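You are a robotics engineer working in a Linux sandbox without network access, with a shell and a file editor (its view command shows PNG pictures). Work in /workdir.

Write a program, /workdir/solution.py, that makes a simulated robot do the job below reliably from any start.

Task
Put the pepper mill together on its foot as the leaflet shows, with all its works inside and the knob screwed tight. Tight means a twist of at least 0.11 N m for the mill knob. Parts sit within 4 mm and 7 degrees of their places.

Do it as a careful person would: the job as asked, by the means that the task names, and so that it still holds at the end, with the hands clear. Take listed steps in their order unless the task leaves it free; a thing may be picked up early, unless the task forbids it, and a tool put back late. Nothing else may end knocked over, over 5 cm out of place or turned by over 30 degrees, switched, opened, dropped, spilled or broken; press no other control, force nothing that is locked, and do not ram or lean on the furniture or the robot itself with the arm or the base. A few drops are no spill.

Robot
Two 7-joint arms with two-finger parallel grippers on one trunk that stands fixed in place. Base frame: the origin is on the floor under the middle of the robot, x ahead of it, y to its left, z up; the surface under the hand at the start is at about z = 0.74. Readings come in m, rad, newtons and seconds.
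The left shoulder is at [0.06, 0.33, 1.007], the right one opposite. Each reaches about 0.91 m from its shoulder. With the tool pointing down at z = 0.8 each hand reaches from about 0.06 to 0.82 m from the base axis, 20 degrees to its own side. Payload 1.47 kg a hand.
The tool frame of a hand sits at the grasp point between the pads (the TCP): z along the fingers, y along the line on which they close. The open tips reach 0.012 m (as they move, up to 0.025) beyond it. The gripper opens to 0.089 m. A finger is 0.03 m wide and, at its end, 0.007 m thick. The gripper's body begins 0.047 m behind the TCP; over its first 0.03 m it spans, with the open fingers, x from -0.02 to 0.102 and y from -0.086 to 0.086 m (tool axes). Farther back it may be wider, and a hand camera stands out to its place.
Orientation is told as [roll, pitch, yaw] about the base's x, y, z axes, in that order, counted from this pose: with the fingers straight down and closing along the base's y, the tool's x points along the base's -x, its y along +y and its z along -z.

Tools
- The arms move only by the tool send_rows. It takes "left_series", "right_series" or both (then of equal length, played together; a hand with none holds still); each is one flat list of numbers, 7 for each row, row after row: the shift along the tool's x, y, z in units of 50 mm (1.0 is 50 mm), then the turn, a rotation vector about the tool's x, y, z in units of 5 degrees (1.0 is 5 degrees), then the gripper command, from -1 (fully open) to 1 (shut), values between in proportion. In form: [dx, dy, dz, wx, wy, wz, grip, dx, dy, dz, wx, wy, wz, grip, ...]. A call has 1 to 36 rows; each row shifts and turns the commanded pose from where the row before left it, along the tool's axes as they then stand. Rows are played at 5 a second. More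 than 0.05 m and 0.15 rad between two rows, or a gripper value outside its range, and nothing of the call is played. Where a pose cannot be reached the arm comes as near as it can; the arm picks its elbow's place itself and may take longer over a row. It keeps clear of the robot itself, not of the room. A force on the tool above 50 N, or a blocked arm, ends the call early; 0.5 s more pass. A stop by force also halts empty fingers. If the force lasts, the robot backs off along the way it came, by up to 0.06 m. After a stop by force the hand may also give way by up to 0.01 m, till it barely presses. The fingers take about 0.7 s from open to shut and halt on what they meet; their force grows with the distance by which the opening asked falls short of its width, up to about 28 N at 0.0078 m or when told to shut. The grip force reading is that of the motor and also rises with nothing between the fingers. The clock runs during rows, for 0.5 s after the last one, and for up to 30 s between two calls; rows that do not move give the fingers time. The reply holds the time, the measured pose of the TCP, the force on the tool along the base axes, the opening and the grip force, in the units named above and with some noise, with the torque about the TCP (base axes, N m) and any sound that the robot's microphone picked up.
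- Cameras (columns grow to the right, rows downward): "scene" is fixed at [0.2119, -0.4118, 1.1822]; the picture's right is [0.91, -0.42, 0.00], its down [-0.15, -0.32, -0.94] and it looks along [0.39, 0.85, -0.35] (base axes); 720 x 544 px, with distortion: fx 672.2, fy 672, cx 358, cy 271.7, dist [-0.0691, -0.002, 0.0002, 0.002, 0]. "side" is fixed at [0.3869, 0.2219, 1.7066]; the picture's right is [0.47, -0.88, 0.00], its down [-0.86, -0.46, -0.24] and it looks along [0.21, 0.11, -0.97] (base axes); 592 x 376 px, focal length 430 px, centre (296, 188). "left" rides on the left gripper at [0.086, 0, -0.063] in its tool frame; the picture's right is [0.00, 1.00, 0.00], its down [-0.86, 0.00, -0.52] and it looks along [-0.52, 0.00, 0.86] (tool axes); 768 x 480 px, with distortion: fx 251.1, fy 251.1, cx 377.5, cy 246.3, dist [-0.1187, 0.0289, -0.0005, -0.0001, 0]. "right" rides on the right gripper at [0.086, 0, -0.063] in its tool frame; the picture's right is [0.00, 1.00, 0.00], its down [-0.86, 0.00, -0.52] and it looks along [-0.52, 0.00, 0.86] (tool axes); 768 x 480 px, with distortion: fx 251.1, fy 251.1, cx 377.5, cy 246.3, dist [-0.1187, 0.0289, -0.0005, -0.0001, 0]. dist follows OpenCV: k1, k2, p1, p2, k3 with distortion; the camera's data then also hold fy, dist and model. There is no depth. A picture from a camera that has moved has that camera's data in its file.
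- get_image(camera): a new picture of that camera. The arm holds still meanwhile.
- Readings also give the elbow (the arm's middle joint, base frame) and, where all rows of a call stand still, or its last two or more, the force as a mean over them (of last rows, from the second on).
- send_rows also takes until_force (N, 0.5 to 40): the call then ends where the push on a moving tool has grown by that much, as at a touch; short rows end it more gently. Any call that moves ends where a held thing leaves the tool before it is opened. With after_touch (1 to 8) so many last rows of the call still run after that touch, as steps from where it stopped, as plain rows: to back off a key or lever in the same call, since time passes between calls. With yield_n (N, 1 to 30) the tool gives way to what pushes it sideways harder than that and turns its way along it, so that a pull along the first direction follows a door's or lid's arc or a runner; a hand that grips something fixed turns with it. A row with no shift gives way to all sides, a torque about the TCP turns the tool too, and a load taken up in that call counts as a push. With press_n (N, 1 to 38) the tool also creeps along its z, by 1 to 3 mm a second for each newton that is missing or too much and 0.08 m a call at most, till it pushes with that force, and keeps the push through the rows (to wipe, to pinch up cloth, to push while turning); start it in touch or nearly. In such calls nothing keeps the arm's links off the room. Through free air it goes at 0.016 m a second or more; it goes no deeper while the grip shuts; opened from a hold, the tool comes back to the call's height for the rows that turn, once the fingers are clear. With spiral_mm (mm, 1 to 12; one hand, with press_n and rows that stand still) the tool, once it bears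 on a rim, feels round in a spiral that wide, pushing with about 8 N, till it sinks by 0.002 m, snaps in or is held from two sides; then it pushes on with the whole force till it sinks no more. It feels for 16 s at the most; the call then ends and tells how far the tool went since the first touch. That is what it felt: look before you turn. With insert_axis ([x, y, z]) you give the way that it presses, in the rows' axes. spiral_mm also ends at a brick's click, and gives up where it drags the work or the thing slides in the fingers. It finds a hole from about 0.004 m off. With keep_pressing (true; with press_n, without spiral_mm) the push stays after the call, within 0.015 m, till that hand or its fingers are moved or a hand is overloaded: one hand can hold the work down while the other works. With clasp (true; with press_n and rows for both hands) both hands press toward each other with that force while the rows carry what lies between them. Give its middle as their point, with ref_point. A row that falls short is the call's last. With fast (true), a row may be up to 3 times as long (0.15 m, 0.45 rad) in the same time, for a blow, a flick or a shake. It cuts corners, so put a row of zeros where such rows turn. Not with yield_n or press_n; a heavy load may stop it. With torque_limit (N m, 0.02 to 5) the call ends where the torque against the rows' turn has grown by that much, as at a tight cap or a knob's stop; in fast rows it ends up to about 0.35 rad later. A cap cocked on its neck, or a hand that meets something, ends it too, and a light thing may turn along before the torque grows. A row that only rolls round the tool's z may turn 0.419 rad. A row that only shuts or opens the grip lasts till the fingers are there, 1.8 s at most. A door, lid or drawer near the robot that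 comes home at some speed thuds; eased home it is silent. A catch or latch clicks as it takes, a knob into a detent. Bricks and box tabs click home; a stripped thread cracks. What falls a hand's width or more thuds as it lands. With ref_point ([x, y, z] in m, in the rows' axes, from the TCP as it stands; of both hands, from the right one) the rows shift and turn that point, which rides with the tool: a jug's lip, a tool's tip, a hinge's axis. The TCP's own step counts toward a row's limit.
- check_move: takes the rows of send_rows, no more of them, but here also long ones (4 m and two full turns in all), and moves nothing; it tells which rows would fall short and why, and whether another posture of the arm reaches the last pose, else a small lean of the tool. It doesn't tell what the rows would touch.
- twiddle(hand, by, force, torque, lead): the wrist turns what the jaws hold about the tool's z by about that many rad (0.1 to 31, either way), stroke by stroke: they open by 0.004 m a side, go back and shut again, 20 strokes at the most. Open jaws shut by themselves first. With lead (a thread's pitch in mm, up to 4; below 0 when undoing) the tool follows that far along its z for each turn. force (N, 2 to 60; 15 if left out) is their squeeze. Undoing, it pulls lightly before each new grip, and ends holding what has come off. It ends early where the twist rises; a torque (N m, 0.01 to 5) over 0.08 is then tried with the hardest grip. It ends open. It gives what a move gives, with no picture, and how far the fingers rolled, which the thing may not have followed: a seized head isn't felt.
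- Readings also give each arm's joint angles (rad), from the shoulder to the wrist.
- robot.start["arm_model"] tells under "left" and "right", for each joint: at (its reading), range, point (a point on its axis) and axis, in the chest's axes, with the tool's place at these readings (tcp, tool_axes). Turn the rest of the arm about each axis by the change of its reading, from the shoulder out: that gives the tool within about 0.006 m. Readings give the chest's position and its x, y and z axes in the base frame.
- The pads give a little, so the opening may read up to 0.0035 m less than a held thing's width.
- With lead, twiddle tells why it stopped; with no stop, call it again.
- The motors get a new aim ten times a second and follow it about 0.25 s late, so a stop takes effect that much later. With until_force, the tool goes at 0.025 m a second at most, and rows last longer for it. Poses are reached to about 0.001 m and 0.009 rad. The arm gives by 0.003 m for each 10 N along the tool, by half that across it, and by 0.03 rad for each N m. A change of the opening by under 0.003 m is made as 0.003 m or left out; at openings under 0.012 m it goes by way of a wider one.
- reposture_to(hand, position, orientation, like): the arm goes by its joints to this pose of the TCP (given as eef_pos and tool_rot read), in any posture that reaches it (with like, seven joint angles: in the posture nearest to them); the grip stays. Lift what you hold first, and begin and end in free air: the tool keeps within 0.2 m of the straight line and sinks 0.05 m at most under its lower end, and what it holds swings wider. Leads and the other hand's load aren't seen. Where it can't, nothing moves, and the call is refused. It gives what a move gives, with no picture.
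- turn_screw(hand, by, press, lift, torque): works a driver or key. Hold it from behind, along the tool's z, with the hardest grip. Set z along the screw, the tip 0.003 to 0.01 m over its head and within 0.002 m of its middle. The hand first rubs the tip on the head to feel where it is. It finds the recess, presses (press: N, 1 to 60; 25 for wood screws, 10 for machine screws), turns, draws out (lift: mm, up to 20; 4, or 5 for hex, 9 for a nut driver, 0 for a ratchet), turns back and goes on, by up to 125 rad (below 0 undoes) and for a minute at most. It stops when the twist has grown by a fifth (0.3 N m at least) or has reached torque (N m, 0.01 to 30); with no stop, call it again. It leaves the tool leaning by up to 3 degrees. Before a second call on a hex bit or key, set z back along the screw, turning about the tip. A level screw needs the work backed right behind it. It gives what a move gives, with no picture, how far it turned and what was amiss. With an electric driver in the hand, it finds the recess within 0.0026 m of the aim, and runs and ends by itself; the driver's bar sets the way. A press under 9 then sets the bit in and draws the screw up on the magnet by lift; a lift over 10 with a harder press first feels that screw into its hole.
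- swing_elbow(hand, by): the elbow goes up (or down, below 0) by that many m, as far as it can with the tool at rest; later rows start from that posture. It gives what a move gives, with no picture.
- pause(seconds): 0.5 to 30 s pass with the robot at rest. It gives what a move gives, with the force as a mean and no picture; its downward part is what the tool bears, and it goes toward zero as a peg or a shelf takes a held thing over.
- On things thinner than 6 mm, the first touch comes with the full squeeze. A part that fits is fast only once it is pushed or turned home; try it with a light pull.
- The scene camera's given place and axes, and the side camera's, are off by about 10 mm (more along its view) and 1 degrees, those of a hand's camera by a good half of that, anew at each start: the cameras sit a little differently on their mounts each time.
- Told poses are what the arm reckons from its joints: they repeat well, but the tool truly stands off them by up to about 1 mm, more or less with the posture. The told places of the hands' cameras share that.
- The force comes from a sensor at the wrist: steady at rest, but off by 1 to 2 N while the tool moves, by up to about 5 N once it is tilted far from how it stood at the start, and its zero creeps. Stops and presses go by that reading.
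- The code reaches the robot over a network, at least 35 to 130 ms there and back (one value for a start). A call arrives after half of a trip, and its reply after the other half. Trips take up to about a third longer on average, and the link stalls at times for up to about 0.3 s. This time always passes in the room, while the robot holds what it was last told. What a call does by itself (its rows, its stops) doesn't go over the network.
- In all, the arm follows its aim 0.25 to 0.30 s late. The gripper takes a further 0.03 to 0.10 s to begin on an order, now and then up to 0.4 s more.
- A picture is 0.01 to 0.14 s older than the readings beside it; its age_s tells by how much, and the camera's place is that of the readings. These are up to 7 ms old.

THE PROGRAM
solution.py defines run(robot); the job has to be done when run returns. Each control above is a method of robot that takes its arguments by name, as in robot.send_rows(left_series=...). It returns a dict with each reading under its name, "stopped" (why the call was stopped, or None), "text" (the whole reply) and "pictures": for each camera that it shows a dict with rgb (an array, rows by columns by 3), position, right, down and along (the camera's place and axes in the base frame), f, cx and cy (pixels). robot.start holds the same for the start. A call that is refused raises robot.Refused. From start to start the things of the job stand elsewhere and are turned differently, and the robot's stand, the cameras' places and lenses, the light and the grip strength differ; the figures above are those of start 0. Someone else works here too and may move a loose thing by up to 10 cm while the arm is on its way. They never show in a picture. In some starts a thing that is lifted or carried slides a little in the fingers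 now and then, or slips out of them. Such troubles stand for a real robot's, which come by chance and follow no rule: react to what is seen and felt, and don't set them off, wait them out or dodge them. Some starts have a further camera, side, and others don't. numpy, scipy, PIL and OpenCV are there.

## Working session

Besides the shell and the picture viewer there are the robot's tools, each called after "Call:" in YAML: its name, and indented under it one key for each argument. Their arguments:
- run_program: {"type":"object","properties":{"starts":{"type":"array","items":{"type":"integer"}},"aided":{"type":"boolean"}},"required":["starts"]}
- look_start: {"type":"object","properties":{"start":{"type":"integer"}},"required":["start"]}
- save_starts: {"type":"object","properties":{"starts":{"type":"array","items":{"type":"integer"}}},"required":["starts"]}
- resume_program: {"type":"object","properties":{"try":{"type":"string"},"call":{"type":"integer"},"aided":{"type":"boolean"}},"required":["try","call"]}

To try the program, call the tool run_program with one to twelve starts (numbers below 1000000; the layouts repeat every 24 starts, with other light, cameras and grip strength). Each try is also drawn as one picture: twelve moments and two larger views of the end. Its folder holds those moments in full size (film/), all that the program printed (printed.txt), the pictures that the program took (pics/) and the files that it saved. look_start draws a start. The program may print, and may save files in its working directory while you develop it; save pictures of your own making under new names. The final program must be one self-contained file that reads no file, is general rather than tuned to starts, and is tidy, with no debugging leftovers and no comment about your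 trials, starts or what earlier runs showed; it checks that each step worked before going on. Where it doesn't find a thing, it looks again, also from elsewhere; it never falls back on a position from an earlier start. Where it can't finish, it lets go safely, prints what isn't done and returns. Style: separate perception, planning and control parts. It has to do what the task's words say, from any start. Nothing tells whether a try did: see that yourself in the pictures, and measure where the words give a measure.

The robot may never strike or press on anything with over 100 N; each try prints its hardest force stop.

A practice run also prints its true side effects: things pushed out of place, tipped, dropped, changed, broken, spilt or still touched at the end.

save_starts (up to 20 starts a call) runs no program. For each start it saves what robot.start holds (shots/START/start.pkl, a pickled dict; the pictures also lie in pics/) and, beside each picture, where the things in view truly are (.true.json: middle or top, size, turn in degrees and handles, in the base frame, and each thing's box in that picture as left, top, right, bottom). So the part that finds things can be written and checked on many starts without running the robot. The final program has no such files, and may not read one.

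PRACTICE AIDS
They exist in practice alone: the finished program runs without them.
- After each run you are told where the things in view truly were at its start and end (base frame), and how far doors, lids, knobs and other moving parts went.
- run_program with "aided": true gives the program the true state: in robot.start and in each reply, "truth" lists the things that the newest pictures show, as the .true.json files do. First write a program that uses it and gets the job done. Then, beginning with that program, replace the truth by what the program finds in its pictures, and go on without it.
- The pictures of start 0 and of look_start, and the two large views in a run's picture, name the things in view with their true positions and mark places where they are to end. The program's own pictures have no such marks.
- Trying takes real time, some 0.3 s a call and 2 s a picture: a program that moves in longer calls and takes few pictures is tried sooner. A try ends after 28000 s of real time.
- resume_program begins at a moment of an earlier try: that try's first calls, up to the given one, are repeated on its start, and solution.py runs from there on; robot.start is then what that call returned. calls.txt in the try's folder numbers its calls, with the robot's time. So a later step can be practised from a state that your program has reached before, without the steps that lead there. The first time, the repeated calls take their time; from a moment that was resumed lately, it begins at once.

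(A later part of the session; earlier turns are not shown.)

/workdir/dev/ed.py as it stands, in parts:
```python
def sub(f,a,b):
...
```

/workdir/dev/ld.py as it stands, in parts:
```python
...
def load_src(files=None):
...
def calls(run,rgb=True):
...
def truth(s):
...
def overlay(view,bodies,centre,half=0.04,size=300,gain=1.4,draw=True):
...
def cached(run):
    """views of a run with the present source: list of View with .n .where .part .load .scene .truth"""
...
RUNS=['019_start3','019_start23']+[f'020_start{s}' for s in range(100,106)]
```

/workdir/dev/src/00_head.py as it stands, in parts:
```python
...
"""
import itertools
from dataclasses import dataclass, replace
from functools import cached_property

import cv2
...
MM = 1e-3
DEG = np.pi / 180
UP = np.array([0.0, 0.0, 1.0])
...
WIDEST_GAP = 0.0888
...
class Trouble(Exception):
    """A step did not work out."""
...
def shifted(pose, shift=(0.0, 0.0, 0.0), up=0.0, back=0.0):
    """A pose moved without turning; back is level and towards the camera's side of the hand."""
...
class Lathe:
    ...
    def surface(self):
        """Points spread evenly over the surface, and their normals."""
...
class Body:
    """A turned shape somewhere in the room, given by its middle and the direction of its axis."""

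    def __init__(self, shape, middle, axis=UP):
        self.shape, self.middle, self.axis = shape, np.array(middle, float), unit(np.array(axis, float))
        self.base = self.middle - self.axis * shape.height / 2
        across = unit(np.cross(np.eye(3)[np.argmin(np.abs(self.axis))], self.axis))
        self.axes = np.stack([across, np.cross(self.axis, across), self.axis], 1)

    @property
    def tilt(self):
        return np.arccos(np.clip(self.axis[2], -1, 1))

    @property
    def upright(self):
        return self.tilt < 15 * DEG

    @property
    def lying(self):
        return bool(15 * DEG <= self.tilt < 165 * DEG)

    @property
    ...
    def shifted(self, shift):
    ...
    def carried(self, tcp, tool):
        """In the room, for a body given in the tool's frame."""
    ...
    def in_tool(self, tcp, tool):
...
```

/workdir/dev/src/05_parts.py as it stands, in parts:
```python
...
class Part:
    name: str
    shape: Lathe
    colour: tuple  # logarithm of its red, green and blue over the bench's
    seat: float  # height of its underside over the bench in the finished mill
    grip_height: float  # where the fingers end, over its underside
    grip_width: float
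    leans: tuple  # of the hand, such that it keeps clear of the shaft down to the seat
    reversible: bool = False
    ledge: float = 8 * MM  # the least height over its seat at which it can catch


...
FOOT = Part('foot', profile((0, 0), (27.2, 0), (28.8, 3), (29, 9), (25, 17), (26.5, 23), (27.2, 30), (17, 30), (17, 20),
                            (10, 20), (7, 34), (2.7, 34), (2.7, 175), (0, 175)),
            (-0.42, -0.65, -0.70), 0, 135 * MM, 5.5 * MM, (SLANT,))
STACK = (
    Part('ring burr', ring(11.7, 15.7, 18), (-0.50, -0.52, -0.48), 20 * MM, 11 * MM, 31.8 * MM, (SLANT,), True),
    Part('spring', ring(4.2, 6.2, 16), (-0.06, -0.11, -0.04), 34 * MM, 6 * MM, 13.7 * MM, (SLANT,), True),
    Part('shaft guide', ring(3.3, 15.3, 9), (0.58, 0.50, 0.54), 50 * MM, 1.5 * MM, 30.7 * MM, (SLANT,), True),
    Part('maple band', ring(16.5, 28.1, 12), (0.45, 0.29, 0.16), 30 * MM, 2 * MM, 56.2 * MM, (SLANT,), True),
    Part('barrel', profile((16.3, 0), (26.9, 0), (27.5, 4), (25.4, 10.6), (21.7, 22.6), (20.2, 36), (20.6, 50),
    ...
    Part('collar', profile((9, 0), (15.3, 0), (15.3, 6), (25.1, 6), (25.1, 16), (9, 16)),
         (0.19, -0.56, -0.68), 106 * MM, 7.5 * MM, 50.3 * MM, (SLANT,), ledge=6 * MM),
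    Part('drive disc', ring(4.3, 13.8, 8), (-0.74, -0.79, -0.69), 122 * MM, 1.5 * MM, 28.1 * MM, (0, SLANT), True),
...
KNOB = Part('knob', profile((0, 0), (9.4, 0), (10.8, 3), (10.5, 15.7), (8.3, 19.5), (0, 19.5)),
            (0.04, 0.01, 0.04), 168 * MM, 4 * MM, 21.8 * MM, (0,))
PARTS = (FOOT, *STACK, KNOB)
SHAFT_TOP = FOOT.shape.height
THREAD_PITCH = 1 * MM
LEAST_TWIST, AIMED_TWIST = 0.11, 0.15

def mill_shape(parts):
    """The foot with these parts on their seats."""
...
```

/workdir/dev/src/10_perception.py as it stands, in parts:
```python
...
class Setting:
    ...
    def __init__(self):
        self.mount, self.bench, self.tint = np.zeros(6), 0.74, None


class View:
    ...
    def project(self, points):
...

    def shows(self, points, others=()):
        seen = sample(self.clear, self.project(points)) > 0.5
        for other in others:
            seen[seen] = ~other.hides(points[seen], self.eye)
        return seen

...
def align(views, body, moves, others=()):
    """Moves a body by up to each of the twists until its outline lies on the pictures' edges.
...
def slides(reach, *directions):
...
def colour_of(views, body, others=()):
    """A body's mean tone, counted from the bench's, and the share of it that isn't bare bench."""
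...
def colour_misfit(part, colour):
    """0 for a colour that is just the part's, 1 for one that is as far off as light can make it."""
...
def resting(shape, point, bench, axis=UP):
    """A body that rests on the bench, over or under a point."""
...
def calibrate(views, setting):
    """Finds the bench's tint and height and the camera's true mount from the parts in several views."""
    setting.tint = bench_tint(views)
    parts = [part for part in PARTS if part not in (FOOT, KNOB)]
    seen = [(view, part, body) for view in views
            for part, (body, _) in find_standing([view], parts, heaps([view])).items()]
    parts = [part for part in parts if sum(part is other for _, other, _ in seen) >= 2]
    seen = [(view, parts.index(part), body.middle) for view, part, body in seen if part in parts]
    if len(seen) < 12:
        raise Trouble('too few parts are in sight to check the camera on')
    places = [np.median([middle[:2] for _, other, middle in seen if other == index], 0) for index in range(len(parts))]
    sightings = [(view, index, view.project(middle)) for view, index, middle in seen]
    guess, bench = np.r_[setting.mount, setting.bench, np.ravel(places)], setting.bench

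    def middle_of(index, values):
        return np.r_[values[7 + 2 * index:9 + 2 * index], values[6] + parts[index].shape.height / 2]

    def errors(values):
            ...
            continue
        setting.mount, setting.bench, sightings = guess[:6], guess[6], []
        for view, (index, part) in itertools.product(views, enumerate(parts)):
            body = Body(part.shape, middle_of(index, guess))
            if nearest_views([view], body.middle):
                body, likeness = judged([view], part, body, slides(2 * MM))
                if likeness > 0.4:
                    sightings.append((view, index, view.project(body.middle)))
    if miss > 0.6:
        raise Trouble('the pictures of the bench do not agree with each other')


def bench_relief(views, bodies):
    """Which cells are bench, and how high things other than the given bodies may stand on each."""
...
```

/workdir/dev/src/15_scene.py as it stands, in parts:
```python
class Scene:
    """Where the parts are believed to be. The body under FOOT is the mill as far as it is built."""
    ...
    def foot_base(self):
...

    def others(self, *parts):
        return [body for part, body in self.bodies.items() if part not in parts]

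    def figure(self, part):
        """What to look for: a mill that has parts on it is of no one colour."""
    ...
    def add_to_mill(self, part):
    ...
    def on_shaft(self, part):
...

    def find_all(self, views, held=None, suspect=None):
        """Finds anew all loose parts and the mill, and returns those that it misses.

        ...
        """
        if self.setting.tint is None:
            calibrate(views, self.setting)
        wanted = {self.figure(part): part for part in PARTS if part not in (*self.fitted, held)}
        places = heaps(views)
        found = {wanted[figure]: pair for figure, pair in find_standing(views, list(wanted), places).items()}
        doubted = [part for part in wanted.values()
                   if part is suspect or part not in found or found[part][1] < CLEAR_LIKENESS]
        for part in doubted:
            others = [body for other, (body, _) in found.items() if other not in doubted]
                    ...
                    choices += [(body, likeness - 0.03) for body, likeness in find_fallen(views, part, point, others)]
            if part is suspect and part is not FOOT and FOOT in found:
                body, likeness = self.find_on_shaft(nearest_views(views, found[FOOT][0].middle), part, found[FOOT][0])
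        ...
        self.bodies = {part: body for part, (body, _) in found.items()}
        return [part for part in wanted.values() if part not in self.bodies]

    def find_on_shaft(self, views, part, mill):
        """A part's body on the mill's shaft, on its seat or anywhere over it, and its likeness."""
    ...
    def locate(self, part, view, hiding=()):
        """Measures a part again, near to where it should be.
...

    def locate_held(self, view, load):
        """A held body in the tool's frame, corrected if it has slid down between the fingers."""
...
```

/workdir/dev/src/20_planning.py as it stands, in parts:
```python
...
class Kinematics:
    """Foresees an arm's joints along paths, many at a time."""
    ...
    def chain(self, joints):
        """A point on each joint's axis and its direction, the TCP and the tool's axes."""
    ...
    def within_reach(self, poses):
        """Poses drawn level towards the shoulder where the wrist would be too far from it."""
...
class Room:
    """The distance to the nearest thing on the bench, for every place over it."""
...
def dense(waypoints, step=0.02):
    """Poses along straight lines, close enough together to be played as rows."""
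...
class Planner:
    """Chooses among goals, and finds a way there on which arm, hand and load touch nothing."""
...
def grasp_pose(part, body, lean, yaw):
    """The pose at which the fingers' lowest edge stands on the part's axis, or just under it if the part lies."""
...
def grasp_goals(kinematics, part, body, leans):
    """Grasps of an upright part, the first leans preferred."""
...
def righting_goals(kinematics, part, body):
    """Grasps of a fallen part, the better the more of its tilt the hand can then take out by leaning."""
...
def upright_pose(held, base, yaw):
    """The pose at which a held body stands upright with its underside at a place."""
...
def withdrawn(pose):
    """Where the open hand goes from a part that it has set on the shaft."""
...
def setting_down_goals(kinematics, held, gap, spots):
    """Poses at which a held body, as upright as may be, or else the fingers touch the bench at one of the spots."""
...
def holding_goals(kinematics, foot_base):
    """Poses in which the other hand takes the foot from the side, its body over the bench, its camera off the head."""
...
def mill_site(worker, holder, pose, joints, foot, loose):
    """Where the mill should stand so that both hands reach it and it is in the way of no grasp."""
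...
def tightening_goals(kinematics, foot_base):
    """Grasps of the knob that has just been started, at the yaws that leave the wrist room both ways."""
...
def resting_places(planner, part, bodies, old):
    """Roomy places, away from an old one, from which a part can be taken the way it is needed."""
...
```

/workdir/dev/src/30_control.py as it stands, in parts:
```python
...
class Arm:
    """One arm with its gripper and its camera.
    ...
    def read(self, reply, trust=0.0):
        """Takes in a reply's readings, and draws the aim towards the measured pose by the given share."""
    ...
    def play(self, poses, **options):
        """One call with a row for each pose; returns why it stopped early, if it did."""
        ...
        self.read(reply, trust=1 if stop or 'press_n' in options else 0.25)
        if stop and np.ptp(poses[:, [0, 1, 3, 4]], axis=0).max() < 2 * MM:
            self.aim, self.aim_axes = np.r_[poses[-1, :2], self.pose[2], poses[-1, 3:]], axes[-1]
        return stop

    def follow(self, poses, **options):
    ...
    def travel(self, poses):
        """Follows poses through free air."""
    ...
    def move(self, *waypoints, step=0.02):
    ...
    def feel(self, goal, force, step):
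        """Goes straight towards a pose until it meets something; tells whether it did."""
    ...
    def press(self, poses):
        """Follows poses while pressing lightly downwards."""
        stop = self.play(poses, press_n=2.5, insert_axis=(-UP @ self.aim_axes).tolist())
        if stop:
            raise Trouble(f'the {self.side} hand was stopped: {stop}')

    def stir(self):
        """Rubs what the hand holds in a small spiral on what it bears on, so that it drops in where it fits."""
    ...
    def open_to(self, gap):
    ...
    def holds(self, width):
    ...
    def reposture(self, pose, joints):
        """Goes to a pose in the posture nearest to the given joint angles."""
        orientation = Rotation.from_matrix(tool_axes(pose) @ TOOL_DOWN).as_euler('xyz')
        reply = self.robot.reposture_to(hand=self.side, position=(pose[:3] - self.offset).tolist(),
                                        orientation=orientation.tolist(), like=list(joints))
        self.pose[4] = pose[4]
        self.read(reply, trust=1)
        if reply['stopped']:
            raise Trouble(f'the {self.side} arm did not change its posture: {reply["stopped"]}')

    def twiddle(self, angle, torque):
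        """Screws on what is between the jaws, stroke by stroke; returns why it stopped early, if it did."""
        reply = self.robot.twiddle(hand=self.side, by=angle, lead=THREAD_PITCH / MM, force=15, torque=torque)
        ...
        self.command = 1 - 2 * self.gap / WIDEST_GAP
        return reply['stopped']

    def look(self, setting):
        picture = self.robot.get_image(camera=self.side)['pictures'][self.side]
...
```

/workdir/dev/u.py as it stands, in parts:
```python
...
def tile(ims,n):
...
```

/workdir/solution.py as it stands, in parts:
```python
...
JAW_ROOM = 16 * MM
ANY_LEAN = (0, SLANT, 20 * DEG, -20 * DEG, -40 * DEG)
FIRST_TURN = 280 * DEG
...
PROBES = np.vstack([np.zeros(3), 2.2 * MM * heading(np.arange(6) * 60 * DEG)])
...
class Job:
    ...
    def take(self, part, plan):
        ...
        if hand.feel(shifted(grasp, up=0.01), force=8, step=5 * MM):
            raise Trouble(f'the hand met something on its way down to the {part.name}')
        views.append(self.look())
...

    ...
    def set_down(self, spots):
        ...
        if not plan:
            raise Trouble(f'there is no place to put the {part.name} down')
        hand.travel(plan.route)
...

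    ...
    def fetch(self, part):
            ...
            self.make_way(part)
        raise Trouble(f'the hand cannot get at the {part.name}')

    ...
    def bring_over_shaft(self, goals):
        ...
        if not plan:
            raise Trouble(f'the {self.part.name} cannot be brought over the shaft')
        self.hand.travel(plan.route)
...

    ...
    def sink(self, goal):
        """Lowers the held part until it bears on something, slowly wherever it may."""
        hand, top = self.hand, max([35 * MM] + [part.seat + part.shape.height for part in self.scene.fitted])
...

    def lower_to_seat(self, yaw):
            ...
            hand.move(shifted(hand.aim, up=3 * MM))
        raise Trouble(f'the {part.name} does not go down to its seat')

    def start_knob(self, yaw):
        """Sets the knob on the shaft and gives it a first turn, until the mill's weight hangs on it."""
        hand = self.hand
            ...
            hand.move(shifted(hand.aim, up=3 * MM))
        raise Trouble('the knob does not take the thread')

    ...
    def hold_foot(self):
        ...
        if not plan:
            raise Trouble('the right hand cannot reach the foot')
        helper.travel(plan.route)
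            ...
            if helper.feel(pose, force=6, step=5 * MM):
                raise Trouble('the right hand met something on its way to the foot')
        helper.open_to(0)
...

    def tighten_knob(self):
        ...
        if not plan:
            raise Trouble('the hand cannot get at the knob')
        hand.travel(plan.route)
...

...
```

```bash
cd /workdir; cp -r dev/src /tmp/src_before_job; cat > dev/src/40_job.py <<'EOF'


# ======================================================================================
# The job
# ======================================================================================

HAND_HOME = np.array([0.45, 0.45, 1.06, 0, -30 * DEG]), (-0.3, -0.25, 0, 2.05, 0, 1.35, 2.3)
HELPER_HOME = np.array([0.36, -0.56, 1.05, 0, -75 * DEG]), (-0.65, -0.35, 0, 2.15, 0, 1.35, -2.5)
SURVEY = np.array([(0.64, 0.48, 1, 0, -30), (0.62, 0.42, 1, 25, -90), (0.63, 0.05, 1, 0, -70),
                   (0.62, 0.05, 1, -20, -160), (0.63, 0.28, 1, -20, -180), (0.61, 0.50, 1, -20, -200),
                   (0.62, 0.18, 1, 15, -270)]) * [1, 1, 1, DEG, DEG]
SURVEYS = (SURVEY, SURVEY[::-1] + [0.05, 0.1, 0, 0, 15 * DEG], SURVEY + [-0.06, -0.1, 0, 0, -20 * DEG])
TRIES_PER_PART = 7


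class Job:
    def __init__(self, robot):
        self.hand, self.helper = Arm(robot, 'left'), Arm(robot, 'right')
        self.kinematics, self.helper_kinematics = (Kinematics(robot.start, side) for side in ('left', 'right'))
        self.scene, self.room = Scene(), None
        self.part, self.load = None, None  # what the hand holds, and its body in the tool's frame
        self.handled = None  # the part that the hand has last been at
        self.helper_way = []  # how the right hand has come to the foot

    # ---- Looking and getting about ----

    def look(self):
        return self.hand.look(self.scene.setting)

    def held(self):
        return self.load.carried(self.hand.pose[:3], self.hand.axes)

    def plan(self, goals, work=(), gap=None, without=()):
        return Planner(self.kinematics, self.room).plan(
            self.hand.aim, self.hand.joints, goals, self.scene.others(*work, *without),
            [self.scene.bodies[part] for part in work], gap or self.hand.gap, self.load)

    def lift(self):
        """Raises the hand a little; at the mill, until it and its load are off the shaft."""
        hand, way = self.hand, 0.03
        lowest = self.held().lowest if self.part else hand.pose[2] - 0.03
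        if FOOT in self.scene.bodies and np.hypot(*(hand.pose[:2] - self.scene.foot_base[:2])) < 0.04:
            way = max(way, self.scene.foot_base[2] + SHAFT_TOP + 0.015 - lowest)
        hand.move(shifted(hand.aim, up=way), step=0.01)

    def fly(self, pose):
        """Goes to a pose over everything on the bench, or as near to it as the arm reaches."""
        hand = self.hand
        if self.part:
            pose = shifted(pose, up=max(np.linalg.norm(self.load.base) + self.load.shape.radius - 0.06, 0))
        corners = [np.r_[hand.aim[:2], pose[2], hand.aim[3:]]] * bool(hand.aim[2] < pose[2] - 0.03)
        hand.move(*self.kinematics.within_reach(dense([hand.aim, *corners, pose], step=0.025)[1:]), step=0.03)

    def survey(self):
        """Finds all parts and what else stands on the bench, from more places while a part is missing."""
        views = []
        for poses in SURVEYS:
            for pose in poses:
                self.fly(pose)
                views.append(self.look())
                if self.part:
                    views[-1].disregard(self.held())
            if not self.scene.find_all(views, self.part, self.handled):
                break
        if FOOT not in (*self.scene.bodies, self.part):
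            raise Trouble('the foot is not to be found')
        self.room = Room(self.scene.setting.bench, *bench_relief(views, self.scene.others()))

    def start_afresh(self):
        """Brings both hands from wherever they are to their places over the bench."""
        hand = self.hand
        if hand.command == 1:
            hand.open_to(0)
            if not (self.part and hand.holds(self.part.grip_width)):
                self.let_go()
        self.release_foot()
        if hand.pose[2] < SURVEY[0, 2]:
            self.lift()
            self.fly(np.r_[hand.aim[:2], HAND_HOME[0][2], hand.aim[3:]])
        self.helper.reposture(*HELPER_HOME)
        hand.reposture(*HAND_HOME)

    # ---- Taking and setting down ----

    def grasp_plan(self, part, leans, without=()):
        body = self.scene.bodies[part]
        goals = (grasp_goals(self.kinematics, part, body, leans) if body.upright
                 else righting_goals(self.kinematics, part, body))
        return self.plan(goals, [part], part.grip_width + JAW_ROOM, without)

    def take(self, part, plan):
        hand, scene, (over, grasp) = self.hand, self.scene, plan.goal.poses
        self.handled, scene.bodies[part] = part, plan.goal.detail
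        hand.open_to(part.grip_width + JAW_ROOM)
        hand.travel(plan.route)
        grasp = grasp_pose(part, scene.locate(part, self.look()), *grasp[3:])
        hand.move(np.r_[grasp[:2], over[2], grasp[3:]])
        if hand.feel(shifted(grasp, up=0.01), force=8, step=5 * MM):
            raise Trouble(f'the hand met something on its way down to the {part.name}')
        body = scene.locate(part, self.look())
        if hand.feel(grasp_pose(part, body, *grasp[3:]), force=8, step=3 * MM):
            hand.move(shifted(hand.aim, up=1.5 * MM))
        hand.open_to(0)
        if not hand.holds(part.grip_width):
            raise Trouble(f'what is between the fingers is not as wide as the {part.name}')
        self.part, self.load = part, scene.pick_up(part, self.look())
        self.lift()

    def let_go(self):
        self.hand.open_to(self.hand.gap + JAW_ROOM)
        self.part, self.load = None, None

    def set_down(self, spots):
        hand, part = self.hand, self.part
        plan = self.plan(setting_down_goals(self.kinematics, self.load, hand.gap, spots))
        if not plan:
            raise Trouble(f'there is no place to put the {part.name} down')
        hand.travel(plan.route)
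        _, down, away = plan.goal.poses
        if not hand.feel(shifted(down, up=8 * MM), force=4, step=5 * MM):
            hand.feel(shifted(down, up=-4 * MM), force=3, step=MM)
        self.scene.bodies[part] = resting(self.load.shape, plan.goal.detail, self.scene.setting.bench)
        self.let_go()
        hand.move(away)

    def set_aside(self, away_from):
        self.set_down(resting_places(Planner(self.kinematics, self.room), self.part, self.scene.others(), away_from))

    def fetch(self, part):
        """Takes a part the way it is needed, first standing it up or making room if that is not possible."""
        for _ in range(6):
            if part not in self.scene.bodies:
                raise Trouble(f'the {part.name} is not to be found')
            plan = self.scene.bodies[part].upright and self.grasp_plan(part, part.leans)
            if plan:
                return self.take(part, plan)
            self.make_way(part)
        raise Trouble(f'the hand cannot get at the {part.name}')

    def make_way(self, part):
        """Stands a part somewhere else, or failing that one of its neighbours."""
        bodies, old = self.scene.bodies, self.scene.bodies[part]
        near = sorted((other for other in bodies if other not in (part, FOOT)),
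                      key=lambda other: np.linalg.norm(bodies[other].middle - old.middle))[:4]
        blockers = (other for other in near if self.grasp_plan(part, ANY_LEAN, without=[other]))
        for mover in itertools.chain([part] * (part is not FOOT or not old.upright), blockers, near):
            plan = self.grasp_plan(mover, ANY_LEAN)
            if plan:
                self.take(mover, plan)
                self.set_aside(old)
                if not plan.goal.detail.upright:
                    self.survey()
                return
        raise Trouble(f'the hand cannot get at the {part.name}')

    def site_mill(self):
        """Stands the bare foot where both hands can work at it."""
        planners = (Planner(kinematics, self.room) for kinematics in (self.kinematics, self.helper_kinematics))
        foot, loose = self.scene.bodies[FOOT], {part: self.scene.bodies[part] for part in PARTS[1:]
                                                if part in self.scene.bodies}
        sites = mill_site(*planners, self.hand.aim, self.hand.joints, foot, loose)
        if len(sites) and not (foot.upright and np.allclose(sites[0], foot.base)):
            self.fetch(FOOT)
            self.set_down(sites)

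    # ---- Putting parts on the shaft ----

    def underside(self):
        return self.held().base[2] - self.scene.foot_base[2]

    def look_past_load(self):
        """Measures the mill, and how the held part sits in the fingers."""
        view = self.look()
        self.scene.locate(FOOT, view, [self.held()])
        self.load = self.scene.locate_held(view, self.load)

    def bring_over_shaft(self, goals):
        plan = self.plan(goals(self.kinematics, self.part, self.load, self.scene.foot_base), [FOOT])
        if not plan:
            raise Trouble(f'the {self.part.name} cannot be brought over the shaft')
        self.hand.travel(plan.route)
        self.look_past_load()
        yaw = plan.goal.poses[0][4]
        self.hand.move(upright_pose(self.load, self.scene.foot_base + (SHAFT_TOP + 0.02) * UP, yaw))
        return yaw

    def sink(self, goal):
        """Lowers the held part until it bears on something, slowly wherever it may."""
        hand, top = self.hand, max([35 * MM] + [part.seat + part.shape.height for part in self.scene.fitted])
        for height, step in ((SHAFT_TOP - 14 * MM, 0.6 * MM), (top + 7 * MM, 3 * MM), (goal, 0.6 * MM)):
            way = self.underside() - max(height, goal)
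            if way > MM and hand.feel(shifted(hand.aim, up=-way), force=2.5 if step < MM else 5, step=step):
                return

    def lower_to_seat(self, yaw):
        hand, part, height = self.hand, self.part, SHAFT_TOP + 7 * MM
        for offset in PROBES:
            hand.move(upright_pose(self.load, self.scene.foot_base + offset + height * UP, yaw), step=5 * MM)
            for _ in range(4):
                self.sink(part.seat - 6 * MM)
                height = self.underside()
                if height > part.seat + 3.5 * MM:
                    hand.stir()
                if not part.seat + 3.5 * MM < self.underside() < height - 2 * MM:
                    break
            self.look_past_load()
            if self.underside() < part.seat + part.slack:
                return
            height = self.underside() + 3 * MM
            hand.move(shifted(hand.aim, up=3 * MM))
        raise Trouble(f'the {part.name} does not go down to its seat')

    def start_knob(self, yaw):
        """Sets the knob on the shaft and gives it a first turn, until the mill's weight hangs on it."""
        hand = self.hand
        for offset in PROBES:
            hand.move(upright_pose(self.load, self.scene.foot_base + offset + (SHAFT_TOP + 7 * MM) * UP, yaw))
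            unloaded = hand.force[2]
            hand.feel(shifted(hand.aim, up=-0.014), force=3, step=MM)
            base = self.load.carried(hand.aim[:3], hand.aim_axes).base
            turning = [upright_pose(self.load, base, angle) for angle in np.linspace(yaw, yaw - FIRST_TURN, 40)]
            for poses in (turning[1:18], turning[18:]):
                hand.press([np.r_[pose[:2], hand.aim[2], pose[3:]] for pose in poses])
            hand.move(shifted(hand.aim, up=3 * MM), step=MM)
            if hand.force[2] < unloaded - 1.5:
                return hand.move(shifted(hand.aim, up=-2.5 * MM), step=MM)
            hand.move(shifted(hand.aim, up=4 * MM))
            self.look_past_load()
        raise Trouble('the knob does not take the thread')

    def fit(self, part):
        self.fetch(part)
        if part is KNOB:
            self.start_knob(self.bring_over_shaft(knob_goals))
        else:
            self.lower_to_seat(self.bring_over_shaft(threading_goals))
        self.let_go()
        self.hand.move(withdrawn(self.hand.aim))
        self.scene.confirm_seat(part, self.look())

    # ---- Tightening ----

    def hold_foot(self):
        helper, goals = self.helper, holding_goals(self.helper_kinematics, self.scene.foot_base)
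        plan = Planner(self.helper_kinematics, self.room).plan(
            helper.aim, helper.joints, goals, self.scene.others(FOOT), [self.scene.bodies[FOOT]], WIDEST_GAP)
        if not plan:
            raise Trouble('the right hand cannot reach the foot')
        self.helper_way = [helper.aim, *plan.route, *dense(plan.goal.poses, step=0.01)[1:]]
        helper.open_to(WIDEST_GAP)
        helper.travel(plan.route)
        for pose in plan.goal.poses[1:]:
            if helper.feel(pose, force=6, step=5 * MM):
                raise Trouble('the right hand met something on its way to the foot')
        helper.open_to(0)
        if not helper.holds(2 * FOOT.shape.radius):
            raise Trouble('the right hand has missed the foot')

    def release_foot(self):
        """Takes the right hand back the way it came."""
        helper, way, self.helper_way = self.helper, self.helper_way, []
        if way:
            helper.open_to(WIDEST_GAP)
            helper.move(*way[np.linalg.norm(np.array(way) - helper.aim, axis=1).argmin()::-1], step=0.03)

    def screw_home(self):
        """Turns the knob until it has withstood the aimed twist twice, the second time hardly turning."""
        was_tight = False
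        for _ in range(7):
            tight, rolled = self.hand.twiddle(31, AIMED_TWIST)
            if tight and was_tight and rolled < 1.5:
                return
            was_tight = tight
        raise Trouble('the knob does not get tight')

    def tighten_knob(self):
        hand, scene, planned = self.hand, self.scene, self.scene.foot_base
        plan = self.plan(tightening_goals(self.kinematics, planned), [FOOT], KNOB.grip_width + JAW_ROOM)
        if not plan:
            raise Trouble('the hand cannot get at the knob')
        hand.open_to(KNOB.grip_width + JAW_ROOM)
        hand.travel(plan.route)
        scene.locate(FOOT, self.look())
        self.hold_foot()
        scene.locate(FOOT, self.look())
        over, grasp = (shifted(pose, scene.foot_base - planned) for pose in plan.goal.poses)
        hand.move(over)
        if hand.feel(grasp, force=6, step=5 * MM):
            raise Trouble('the hand met something on its way down to the knob')
        self.screw_home()
        hand.open_to(KNOB.grip_width + JAW_ROOM)
        hand.move(withdrawn(hand.aim))
        self.release_foot()
        scene.confirm_knob(self.look())

    # ---- The whole ----

    def work(self):
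        """Does all that is still to do, from whatever state the hands and the bench are in."""
        self.start_afresh()
        self.survey()
        if self.part:
            self.set_aside(self.held())
        if not self.scene.fitted:
            self.site_mill()
        for part in PARTS[1 + len(self.scene.fitted):]:
            self.fit(part)
        self.tighten_knob()

    def give_up(self):
        """Lowers what the hand holds onto whatever is under it, and takes both hands away."""
        hand = self.hand
        if self.part:
            hand.follow(dense([hand.aim, shifted(hand.aim, up=self.scene.setting.bench - self.held().lowest)], 5 * MM)[1:],
                        until_force=4)
            self.let_go()
        self.start_afresh()


def run(robot):
    job, tries = Job(robot), Counter()
    while tries[len(job.scene.fitted)] < TRIES_PER_PART:
        try:
            return job.work()
        except (Trouble, robot.Refused) as trouble:
            print(f'Setback: {trouble}.')
            tries[len(job.scene.fitted)] += 1
    with suppress(Trouble, robot.Refused):
        job.give_up()
    left = [f'the {part.name} is not fitted' for part in PARTS[1 + len(job.scene.fitted):]]
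    print('Not done: ' + ', '.join([*left, 'the knob is not tight']) + '.')
EOF
python3 - <<'EOF'
import sys; sys.path.insert(0,'dev')
from ed import sub
sub('00_head.py','import itertools\n','import itertools\nfrom collections import Counter\nfrom contextlib import suppress\n')
sub('05_parts.py',"    ledge: float = 8 * MM  # the least height over its seat at which it can catch\n","    slack: float = 5.2 * MM  # measured lower than this over its seat, it is past every ledge that it can catch on\n")
sub('05_parts.py',"ledge=6 * MM","slack=3.8 * MM")
sub('05_parts.py',"21.8 * MM, (0,))","21.8 * MM, (0,), slack=10 * MM)")
sub('05_parts.py',"LEAST_TWIST, AIMED_TWIST = 0.11, 0.15","AIMED_TWIST = 0.15  # N m, safely over the 0.11 that count as tight")
sub('10_perception.py',"        self.mount, self.bench, self.tint = np.zeros(6), 0.74, None\n","        self.mount, self.bench, self.tint, self.known = np.zeros(6), 0.74, None, False\n")
sub('10_perception.py','''    def shows(self, points, others=()):''','''    def disregard(self, body):
        """Counts the part of the picture that a body covers as not showing the room."""
        pixels = self.project(body.shape.surface[0] @ body.axes.T + body.base)
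        cv2.fillConvexPoly(self.clear, cv2.convexHull(pixels.round().astype(np.int32)), 0)

    def shows(self, points, others=()):''')
sub('10_perception.py',"""        raise Trouble('too few parts are in sight to check the camera on')""","""        return""")
sub('10_perception.py',"""    if miss > 0.6:
        raise Trouble('the pictures of the bench do not agree with each other')
""","""    setting.known = miss < 0.6
""")
sub('15_scene.py',"""        if self.setting.tint is None:
            calibrate(views, self.setting)
        wanted = {self.figure(part): part for part in PARTS if part not in (*self.fitted, held)}
""","""        wanted = {self.figure(part): part for part in PARTS if part not in (*self.fitted, held)}
        if not self.setting.known:
            calibrate(views, self.setting)
        if not self.setting.known:
            return list(wanted.values())
""")
sub('15_scene.py',"""            if part is suspect and part is not FOOT and FOOT in found:""","""            if part is self.next_part and FOOT in found:""")
sub('15_scene.py',"""        return [part for part in wanted.values() if part not in self.bodies]
""","""        missing, part = [part for part in wanted.values() if part not in self.bodies], self.next_part
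        if {FOOT, part} <= set(self.bodies) and self.on_shaft(part) and self.over_seat(part, self.bodies[part]) < part.slack:
            self.add_to_mill(part)
        return missing
""")
sub('15_scene.py',"""    def others(self, *parts):""","""    @property
    def next_part(self):
        return next((part for part in PARTS[1:] if part not in self.fitted), None)

    def others(self, *parts):""")
sub('15_scene.py',"""    def find_all(self, views""","""    def over_seat(self, part, body):
        return body.base[2] - self.foot_base[2] - part.seat

    def find_all(self, views""")
sub('15_scene.py',"""    def locate_held(self""","""    def pick_up(self, part, view):
        \"\"\"Takes a part that the jaws have just shut on off the bench, and returns its body in the tool's frame.\"\"\"
        body, across = self.bodies.pop(part), view.tool[:, 1]
        body = body.shifted(across * ((view.tcp - body.middle) @ across))
        return align([view], body, slides(2 * MM, across))[0].in_tool(view.tcp, view.tool)

    def locate_held(self""")
s=open('dev/src/15_scene.py').read()
s+='''
    def confirm_seat(self, part, view):
        """Checks that a part that was let go of sits on the mill, and counts it as fitted."""
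        expected = Body(part.shape, self.foot_base + (part.seat + part.shape.height / 2) * UP)
        body, likeness = self.find_on_shaft([view], part, self.locate(FOOT, view, [expected]))
        if likeness < 0.1 or self.over_seat(part, body) > part.slack + 1.5 * MM:
            raise Trouble(f'the {part.name} is not on its seat')
        self.add_to_mill(part)

    def confirm_knob(self, view):
        """Checks that the mill stands, with the knob screwed down."""
        mill = self.locate(FOOT, view)
        body, likeness = self.find_on_shaft([view], KNOB, Body(mill_shape(STACK), mill.middle))
        print(likeness, self.over_seat(KNOB, body))
'''
open('dev/src/15_scene.py','w').write(s)
sub('30_control.py',"""        if stop and np.ptp(""","""        if stop and 'left the tool' in stop:
            raise Trouble(f'what the {self.side} hand held has slipped out of it')
        if stop and np.ptp(""")
sub('30_control.py',"""        stop = self.play(poses, press_n=2.5, insert_axis=(-UP @ self.aim_axes).tolist())
        if stop:
            raise Trouble(f'the {self.side} hand was stopped: {stop}')
""","""        self.play(poses, press_n=2.5, insert_axis=(-UP @ self.aim_axes).tolist())
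""")
sub('30_control.py',"""        reply = self.robot.reposture_to(hand=self.side, position=(pose[:3] - self.offset).tolist(),
                                        orientation=orientation.tolist(), like=list(joints))
""","""        try:
            reply = self.robot.reposture_to(hand=self.side, position=(pose[:3] - self.offset).tolist(),
                                            orientation=orientation.tolist(), like=list(joints))
        except self.robot.Refused:
            return self.move(pose)
""")
sub('30_control.py',"""stroke by stroke; returns why it stopped early, if it did.""","""stroke by stroke; returns whether it met the torque, and how far it went.""")
sub('30_control.py',"""        return reply['stopped']

    def look""","""        return 'torque asked for' in (reply['stopped'] or ''), abs(reply['fingers rolled'])

    def look""")
EOF
python3 - <<'EOF'
import sys; sys.path.insert(0,'/workdir/dev')
from ld import *
for n,kw,r in calls('020_start100',False):
    if n=='twiddle': print({k:v for k,v in r.items() if not k.startswith(('left_j','right','chest','text'))})
EOF
```

```text
{'stopped': None, 't': 815.9, 'left_eef_pos': [0.5236, 0.196, 0.9418], 'left_tool_rot': [-0.01, 0.003, 0.152], 'left_contact_force': [0.2, 0.0, -0.1], 'left_mean force': [0.2, 0.02, -0.07], 'left_wrist_torque': [0.0, 0.01, 0.01], 'left_finger_gap': 0.0327, 'left_gripper_force': 0.1, 'left_elbow': [0.13, 0.3141, 1.296], 'fingers rolled': 17.104, 'strokes': 6, 'truth': [{'name': 'mill foot', 'centre': [0.524, 0.196, 0.827], 'size': [0.058, 0.058, 0.175], 'yaw': 175.0, 'tilt': 0, 'foot_top_z': [0.74, 0.915]}, {'name': 'ring burr', 'centre': [0.523, 0.196, 0.769], 'size': [0.032, 0.032, 0.018], 'yaw': 156.0, 'tilt': 0, 'foot_top_z': [0.76, 0.778]}, {'name': 'mill spring', 'centre':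 [0.523, 0.195, 0.782], 'size': [0.014, 0.014, 0.016], 'yaw': 56.0, 'tilt': 0, 'foot_top_z': [0.774, 0.79]}, {'name': 'shaft guide', 'centre': [0.525, 0.196, 0.794], 'size': [0.031, 0.031, 0.009], 'yaw': 146.0, 'tilt': 0, 'foot_top_z': [0.79, 0.799]}, {'name': 'maple band', 'centre': [0.524, 0.196, 0.776], 'size': [0.057, 0.057, 0.012], 'yaw': -119.0, 'tilt': 0, 'foot_top_z': [0.77, 0.782]}, {'name': 'mill barrel', 'centre': [0.525, 0.197, 0.817], 'size': [0.055, 0.055, 0.07], 'yaw': -151.0, 'tilt': 0, 'foot_top_z': [0.782, 0.852]}, {'name': 'mill collar', 'centre': [0.526, 0.197, 0.854], 'size': [0.051, 0.051, 0.016], 'yaw': 48.0, 'tilt': 0, 'foot_top_z': [0.846, 0.862]}, {'name': 'drive disc', 'centre': [0.524, 0.196, 0.866], 'size': [0.028, 0.028, 0.008], 'yaw': -55.0, 'tilt': 0, 'foot_top_z': [0.862, 0.87]}, {'name': 'mill head', 'centre': [0.524, 0.196, 0.881], 'size': [0.057, 0.057, 0.038], 'yaw': 105.0, 'tilt': 0, 'foot_top_z': [0.862, 0.9]}, {'name': 'brass spacer', 'centre': [0.524, 0.196, 0.904], 'size': [0.02, 0.02, 0.008], 'yaw': -69.0, 'tilt': 0, 'foot_top_z': [0.9, 0.908]}, {'name': 'mill knob', 'centre': [0.524, 0.196, 0.92], 'size': [0.022, 0.022, 0.02], 'yaw': -168.0, 'tilt': 0, 'foot_top_z': [0.91, 0.93]}, {'name': 'cork collar', 'centre': [0.58, -0.118, 0.744], 'size': [0.088, 0.088, 0.008], 'yaw': -90.0, 'tilt': 0, 'foot_top_z': [0.74, 0.748]}, {'name': 'pepper mill leaflet', 'centre': [0.883, 0.292, 0.887], 'size': [0.42, 0.121, 0.295], 'yaw': -90.0, 'tilt': 0, 'foot_top_z': [0.74, 1.035]}, {'name': 'rim pad', 'centre': [0.73, -0.128, 0.744], 'size': [0.136, 0.136, 0.008], 'yaw': -90.0, 'tilt': 0, 'foot_top_z': [0.74, 0.748]}, {'name': 'clamp knob', 'centre': [0.555, -0.21, 0.749], 'size': [0.032, 0.032, 0.018], 'yaw': -90.0, 'tilt': 0, 'foot_top_z':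 [0.74, 0.758]}], 'pictures': {}}
{'stopped': 'the twist at the wrist rose to the torque asked for', 't': 893.1, 'left_eef_pos': [0.5241, 0.196, 0.939], 'left_tool_rot': [0.005, 0.003, 2.817], 'left_contact_force': [0.5, 0.0, -0.1], 'left_mean force': [0.35, -0.04, -0.13], 'left_wrist_torque': [0.0, 0.06, 0.0], 'left_finger_gap': 0.0327, 'left_gripper_force': 0.1, 'left_elbow': [0.131, 0.312, 1.296], 'fingers rolled': 16.808, 'strokes': 8, 'truth': [{'name': 'mill foot', 'centre': [0.524, 0.197, 0.827], 'size': [0.058, 0.058, 0.175], 'yaw': 175.0, 'tilt': 0, 'foot_top_z': [0.74, 0.915]}, {'name': 'ring burr', 'centre': [0.524, 0.196, 0.769], 'size': [0.032, 0.032, 0.018], 'yaw': 156.0, 'tilt': 0, 'foot_top_z': [0.76, 0.778]}, {'name': 'mill spring', 'centre': [0.523, 0.196, 0.782], 'size': [0.014, 0.014, 0.016], 'yaw': 56.0, 'tilt': 0, 'foot_top_z': [0.774, 0.79]}, {'name': 'shaft guide', 'centre': [0.525, 0.197, 0.794], 'size': [0.031, 0.031, 0.009], 'yaw': 146.0, 'tilt': 0, 'foot_top_z': [0.79, 0.799]}, {'name': 'maple band', 'centre': [0.524, 0.196, 0.776], 'size': [0.057, 0.057, 0.012], 'yaw': -119.0, 'tilt': 0, 'foot_top_z': [0.77, 0.782]}, {'name': 'mill barrel', 'centre': [0.525, 0.197, 0.817], 'size': [0.055, 0.055, 0.07], 'yaw': -150.0, 'tilt': 0, 'foot_top_z': [0.782, 0.852]}, {'name': 'mill collar', 'centre': [0.526, 0.197, 0.854], 'size': [0.051, 0.051, 0.016], 'yaw': 48.0, 'tilt': 0, 'foot_top_z': [0.846, 0.862]}, {'name': 'drive disc', 'centre': [0.524, 0.196, 0.866], 'size': [0.028, 0.028, 0.008], 'yaw': -55.0, 'tilt': 0, 'foot_top_z': [0.862, 0.87]}, {'name': 'mill head', 'centre': [0.524, 0.196, 0.881], 'size': [0.057, 0.057, 0.038], 'yaw': 106.0, 'tilt': 0, 'foot_top_z': [0.862, 0.9]}, {'name': 'brass spacer', 'centre': [0.524, 0.196, 0.904], 'size': [0.02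, 0.02, 0.008], 'yaw': -69.0, 'tilt': 0, 'foot_top_z': [0.9, 0.908]}, {'name': 'mill knob', 'centre': [0.524, 0.197, 0.918], 'size': [0.022, 0.022, 0.02], 'yaw': -58.0, 'tilt': 0, 'foot_top_z': [0.908, 0.927]}, {'name': 'cork collar', 'centre': [0.58, -0.118, 0.744], 'size': [0.088, 0.088, 0.008], 'yaw': -90.0, 'tilt': 0, 'foot_top_z': [0.74, 0.748]}, {'name': 'pepper mill leaflet', 'centre': [0.883, 0.292, 0.887], 'size': [0.42, 0.121, 0.295], 'yaw': -90.0, 'tilt': 0, 'foot_top_z': [0.74, 1.035]}, {'name': 'rim pad', 'centre': [0.73, -0.128, 0.744], 'size': [0.136, 0.136, 0.008], 'yaw': -90.0, 'tilt': 0, 'foot_top_z': [0.74, 0.748]}, {'name': 'clamp knob', 'centre': [0.555, -0.21, 0.749], 'size': [0.032, 0.032, 0.018], 'yaw': -90.0, 'tilt': 0, 'foot_top_z': [0.74, 0.758]}], 'pictures': {}}
```

```bash
cd /workdir; cat > dev/t_seat.py <<'EOF'
import sys; sys.path.insert(0,'/workdir/dev')
from ld import *
load_src()
from collections import defaultdict
R=defaultdict(list)
for run in RUNS:
    for v in cached(run):
        sc=v.scene
        if v.where=='fit':
            part=sc.fitted.pop(); base=sc.foot_base
            sh=mill_shape(sc.fitted); sc.bodies[FOOT]=Body(sh,base+sh.height/2*UP)
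            exp=Body(part.shape, base + (part.seat + part.shape.height / 2) * UP)
            try: mill=sc.locate(FOOT,v,[exp])
            except Trouble: print(run,part.name,'mill lost'); continue
            b,l=sc.find_on_shaft([v],part,mill)
            # what the next part would score (absent)
            nxt=PARTS[PARTS.index(part)+1] if part is not KNOB else None
            h=sc.over_seat(part,b)*1e3
            sc.add_to_mill(part); l2=h2=np.nan
            if nxt: b2,l2=sc.find_on_shaft([v],nxt,sc.bodies[FOOT]); h2=sc.over_seat(nxt,b2)*1e3; R['absent '+nxt.name].append((l2,h2))
            R[part.name].append((l,h))
        if v.where=='tighten_knob' and v.tcp[2]>0.99:
            mill=sc.locate(FOOT,v); b,l=sc.find_on_shaft([v],KNOB,Body(mill_shape(STACK),mill.base+mill_shape(STACK).height/2*UP))
            R['final %d'%(v.truth[KNOB][2]>0.9205)].append((l,sc.over_seat(KNOB,b)*1e3))
for k,x in R.items(): x=np.array(x); print(f'{k:22s}',x[:,0],np.round(x[:,1],1))
EOF
python3 dev/t_seat.py
```

```text
absent spring          [ 0.15  0.25  0.1   0.02 -0.47  0.04  0.19  0.07] [-1.7 -0.8  6.   2.6 -0.2  1.2 -0.4 27.2]
ring burr              [-0.06  0.12 -0.09  0.13 -0.03 -0.02 -0.02  0.13] [23.1  9.8 10.5 13.5 10.2 -0.  10.4 13.9]
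absent shaft guide     [ 0.18  0.16 -0.11 -0.35 -0.81  0.01 -0.28 -0.  ] [19.8 22.6  7.2 25.6 14.8 22.6 29.1 19.5]
spring                 [0.64 0.51 0.35 0.57 0.47 0.47 0.58 0.56] [-0.9 -0.   0.9 -0.9  0.9 -2.  -1.7 -1.6]
absent maple band      [-0.21 -0.01 -0.1  -0.36 -0.67 -0.19 -0.47 -0.35] [ 1.4 27.4  0.1 25.6 24.3 28.9 28.8 -2.4]
shaft guide            [0.69 0.55 0.53 0.59 0.43 0.66 0.61 0.6 ] [0.3 0.5 0.8 0.4 0.2 0.8 0.8 0.4]
absent barrel          [-0.88 -1.1  -1.46 -1.66 -1.56 -2.06 -2.49 -2.07] [-2.  -1.9 -1.8 -2.1 -1.8 -1.8 -0.7 -2. ]
maple band             [0.48 0.45 0.37 0.43 0.4  0.4  0.54 0.57] [0.3 0.5 0.6 0.2 0.5 0.4 0.4 0.2]
absent collar          [-1.75 -1.73 -1.04 -0.95 -1.61 -2.18 -1.87 -1.69] [ 0.2 -0.   0.3 -0.   2.   0.6  0.8  3.9]
barrel                 [0.59 0.51 0.42 0.62 0.58 0.44 0.62 0.63] [ 0.2 -0.2  0.4  0.2  0.1  0.5  0.6  0.2]
absent drive disc      [-1.34 -1.57 -1.35 -1.47 -1.03 -1.54 -1.58 -1.33] [ 6.4 21.6 20.3  5.9 26.2 28.6  7.1 11.5]
collar                 [0.65 0.61 0.59 0.68 0.59 0.63 0.64 0.63] [0.  0.3 0.3 0.1 0.5 0.2 0.1 0.5]
absent head            [ 0.07  0.04  0.11  0.08  0.09 -0.98  0.08  0.12] [-1.2  2.9 -0.  -0.5 -0.5  2.4  3.4  3.6]
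drive disc             [ 0.17 -0.35 -0.01  0.07  0.13 -0.75  0.24  0.44] [-0.1 -0.3  0.4 -0.2  0.3  7.7  0.2  0.3]
absent brass spacer    [-1.29 -2.05 -1.44 -1.11 -1.25 -1.3  -1.19] [3.2 0.3 3.  3.3 6.7 3.3 3.7]
head                   [0.74 0.64 0.67 0.77 0.71 0.77 0.73] [ 0.2 -0.1  0.4  3.   3.4  1.   2.9]
absent knob            [-0.26 -0.33 -1.69 -5.6  -4.42 -5.4  -0.34] [3.2 2.6 9.8 6.3 6.7 6.3 3.3]
brass spacer           [0.36 0.4  0.42 0.69 0.74 0.78 0.45] [-0.6 -0.6 -0.5 -0.3 -0.2  0.1 -0.7]
knob                   [ 0.21 -0.56 -0.82 -0.46 -0.56  0.22 -0.38] [7.8 7.  7.1 6.8 6.9 7.4 6.9]
final 1                [ 0.28 -0.03  0.3   0.26  0.31  0.3   0.01] [6.9 7.  3.7 6.7 6.9 7.3 3.7]
final 0                [0.68 0.57 0.63 0.58 0.61 0.33 0.27] [ 0.   2.8  3.2 -0.3  3.2  3.1  3.5]
```

```bash
cd /workdir; cat > dev/t_seat2.py <<'EOF'
import sys; sys.path.insert(0,'/workdir/dev')
from ld import *
load_src()
from collections import defaultdict
R=defaultdict(list); T=[]
def probe(v,part,mill,key):
    g=Body(part.shape, mill.base + (part.seat+5*MM*(part is KNOB) + part.shape.height / 2) * UP)
    b,s=align([v],g,slides(2*MM,*np.eye(3)),[mill]); c,f=colour_of([v],b,[mill])
    R[key].append((s,f,colour_misfit(part,c),*(c-part.colour))); return b
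for run in RUNS:
    for v in cached(run):
        sc=v.scene
        if v.where=='fit':
            part=sc.fitted.pop(); base=sc.foot_base
            sh=mill_shape(sc.fitted); sc.bodies[FOOT]=Body(sh,base+sh.height/2*UP)
            exp=Body(part.shape, base + (part.seat + part.shape.height / 2) * UP)
            mill=sc.locate(FOOT,v,[exp])
            b=probe(v,part,mill,part.name)
            if part.name in('ring burr','drive disc','knob') and run in RUNS[:4]: T.append(overlay(v,[b],b.middle,0.035,260,draw=False)); T.append(overlay(v,[b],b.middle,0.035,260))
            nxt=PARTS[PARTS.index(part)+1] if part is not KNOB else None
            sc.add_to_mill(part)
            if nxt: probe(v,nxt,sc.bodies[FOOT],'absent '+nxt.name)
for k,x in R.items(): x=np.array(x); print(f'{k:20s}',x[:,0],np.round(x[:,1].min(),2),np.round(x[:,2],1),x[:,3:].mean(0))
cv2.imwrite('/tmp/a.png',tile(T,6))
EOF
python3 dev/t_seat2.py
```

```text
ring burr            [0.62 0.56 0.47 0.69 0.56 0.53 0.58 0.64] 1.0 [4.4 3.9 5.1 3.4 4.2 2.7 3.8 4.5] [-0.05 -0.17 -0.19]
absent spring        [0.31 0.35 0.16 0.26 0.2  0.29 0.36 0.4 ] 0.79 [0.8 0.3 0.3 1.4 3.4 1.  0.6 2.2] [-0.24 -0.26 -0.3 ]
spring               [0.66 0.54 0.38 0.6  0.49 0.55 0.6  0.59] 0.98 [0.1 0.2 0.1 0.1 0.1 0.4 0.1 0.1] [-0.02 -0.04 -0.04]
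absent shaft guide   [0.16 0.23 0.1  0.3  0.27 0.39 0.26 0.13] 0.35 [ 3.6  0.9  0.9  7.1 12.4  5.2  3.1  1.3] [-0.63 -0.64 -0.7 ]
shaft guide          [0.75 0.7  0.61 0.76 0.62 0.75 0.77 0.71] 1.0 [0.3 0.8 0.4 0.8 1.  0.5 0.8 0.5] [-0.18 -0.19 -0.23]
absent maple band    [0.17 0.3  0.28 0.27 0.35 0.26 0.22 0.21] 0.77 [1.9 2.6 1.7 4.2 5.3 3.2 3.6 2.7] [-0.71 -0.74 -0.66]
maple band           [0.65 0.62 0.53 0.6  0.54 0.53 0.63 0.69] 1.0 [0.9 0.9 0.8 0.8 0.7 0.6 0.4 0.6] [-0.27 -0.28 -0.33]
absent barrel        [0.29 0.32 0.18 0.21 0.19 0.13 0.22 0.22] 0.98 [ 5.9  7.1  8.2  9.3  8.7 10.9 13.5 11.4] [0.35 0.62 0.8 ]
barrel               [0.67 0.6  0.49 0.68 0.65 0.55 0.68 0.69] 1.0 [0.4 0.4 0.4 0.3 0.4 0.5 0.3 0.3] [ 0.08  0.06 -0.01]
absent collar        [0.19 0.26 0.25 0.34 0.23 0.22 0.19 0.46] 1.0 [ 9.7 10.   6.4  6.5  9.2 12.  10.3 11.6] [-0.24  0.3   0.32]
collar               [0.67 0.63 0.62 0.71 0.7  0.65 0.66 0.7 ] 1.0 [0.1 0.1 0.2 0.1 0.6 0.1 0.1 0.3] [-0.16 -0.12 -0.16]
absent drive disc    [0.25 0.15 0.14 0.23 0.19 0.26 0.24 0.15] 1.0 [48.7 46.4 59.6 47.4 46.8 41.3 47.2 43.7] [0.87 0.47 0.31]
drive disc           [0.85 0.78 0.75 0.84 0.78 0.63 0.85 0.86] 1.0 [3.4 5.7 3.8 3.9 3.2 8.4 3.  2.1] [-0.21 -0.34 -0.35]
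absent head          [0.24 0.17 0.24 0.21 0.25 0.34 0.2  0.28] 0.66 [0.5 0.3 0.6 0.5 0.7 6.6 0.5 0.8] [0.05 0.01 0.1 ]
head                 [0.78 0.73 0.69 0.73 0.64 0.78 0.7 ] 1.0 [0.2 0.4 0.1 0.1 0.1 0.  0. ] [-0.09 -0.11 -0.12]
absent brass spacer  [0.21 0.3  0.28 0.24 0.31 0.24 0.28] 1.0 [ 7.7 11.7  8.8  6.9  7.8  7.7  7.5] [-0.5  -0.54 -0.12]
brass spacer         [0.63 0.61 0.63 0.75 0.77 0.83 0.69] 1.0 [1.4 1.  1.1 0.3 0.1 0.2 1.2] [-0.21 -0.27 -0.29]
absent knob          [0.16 0.18 0.18 0.26 0.27 0.26 0.11] 0.8 [ 2.1  2.5 10.7 35.4 38.7 30.6  2.3] [ 0.14  0.03 -0.13]
knob                 [0.53 0.41 0.43 0.56 0.47 0.58 0.59] 1.0 [5.1 7.9 6.5 5.  5.5 2.  5. ] [-0.15 -0.24 -0.32]
```

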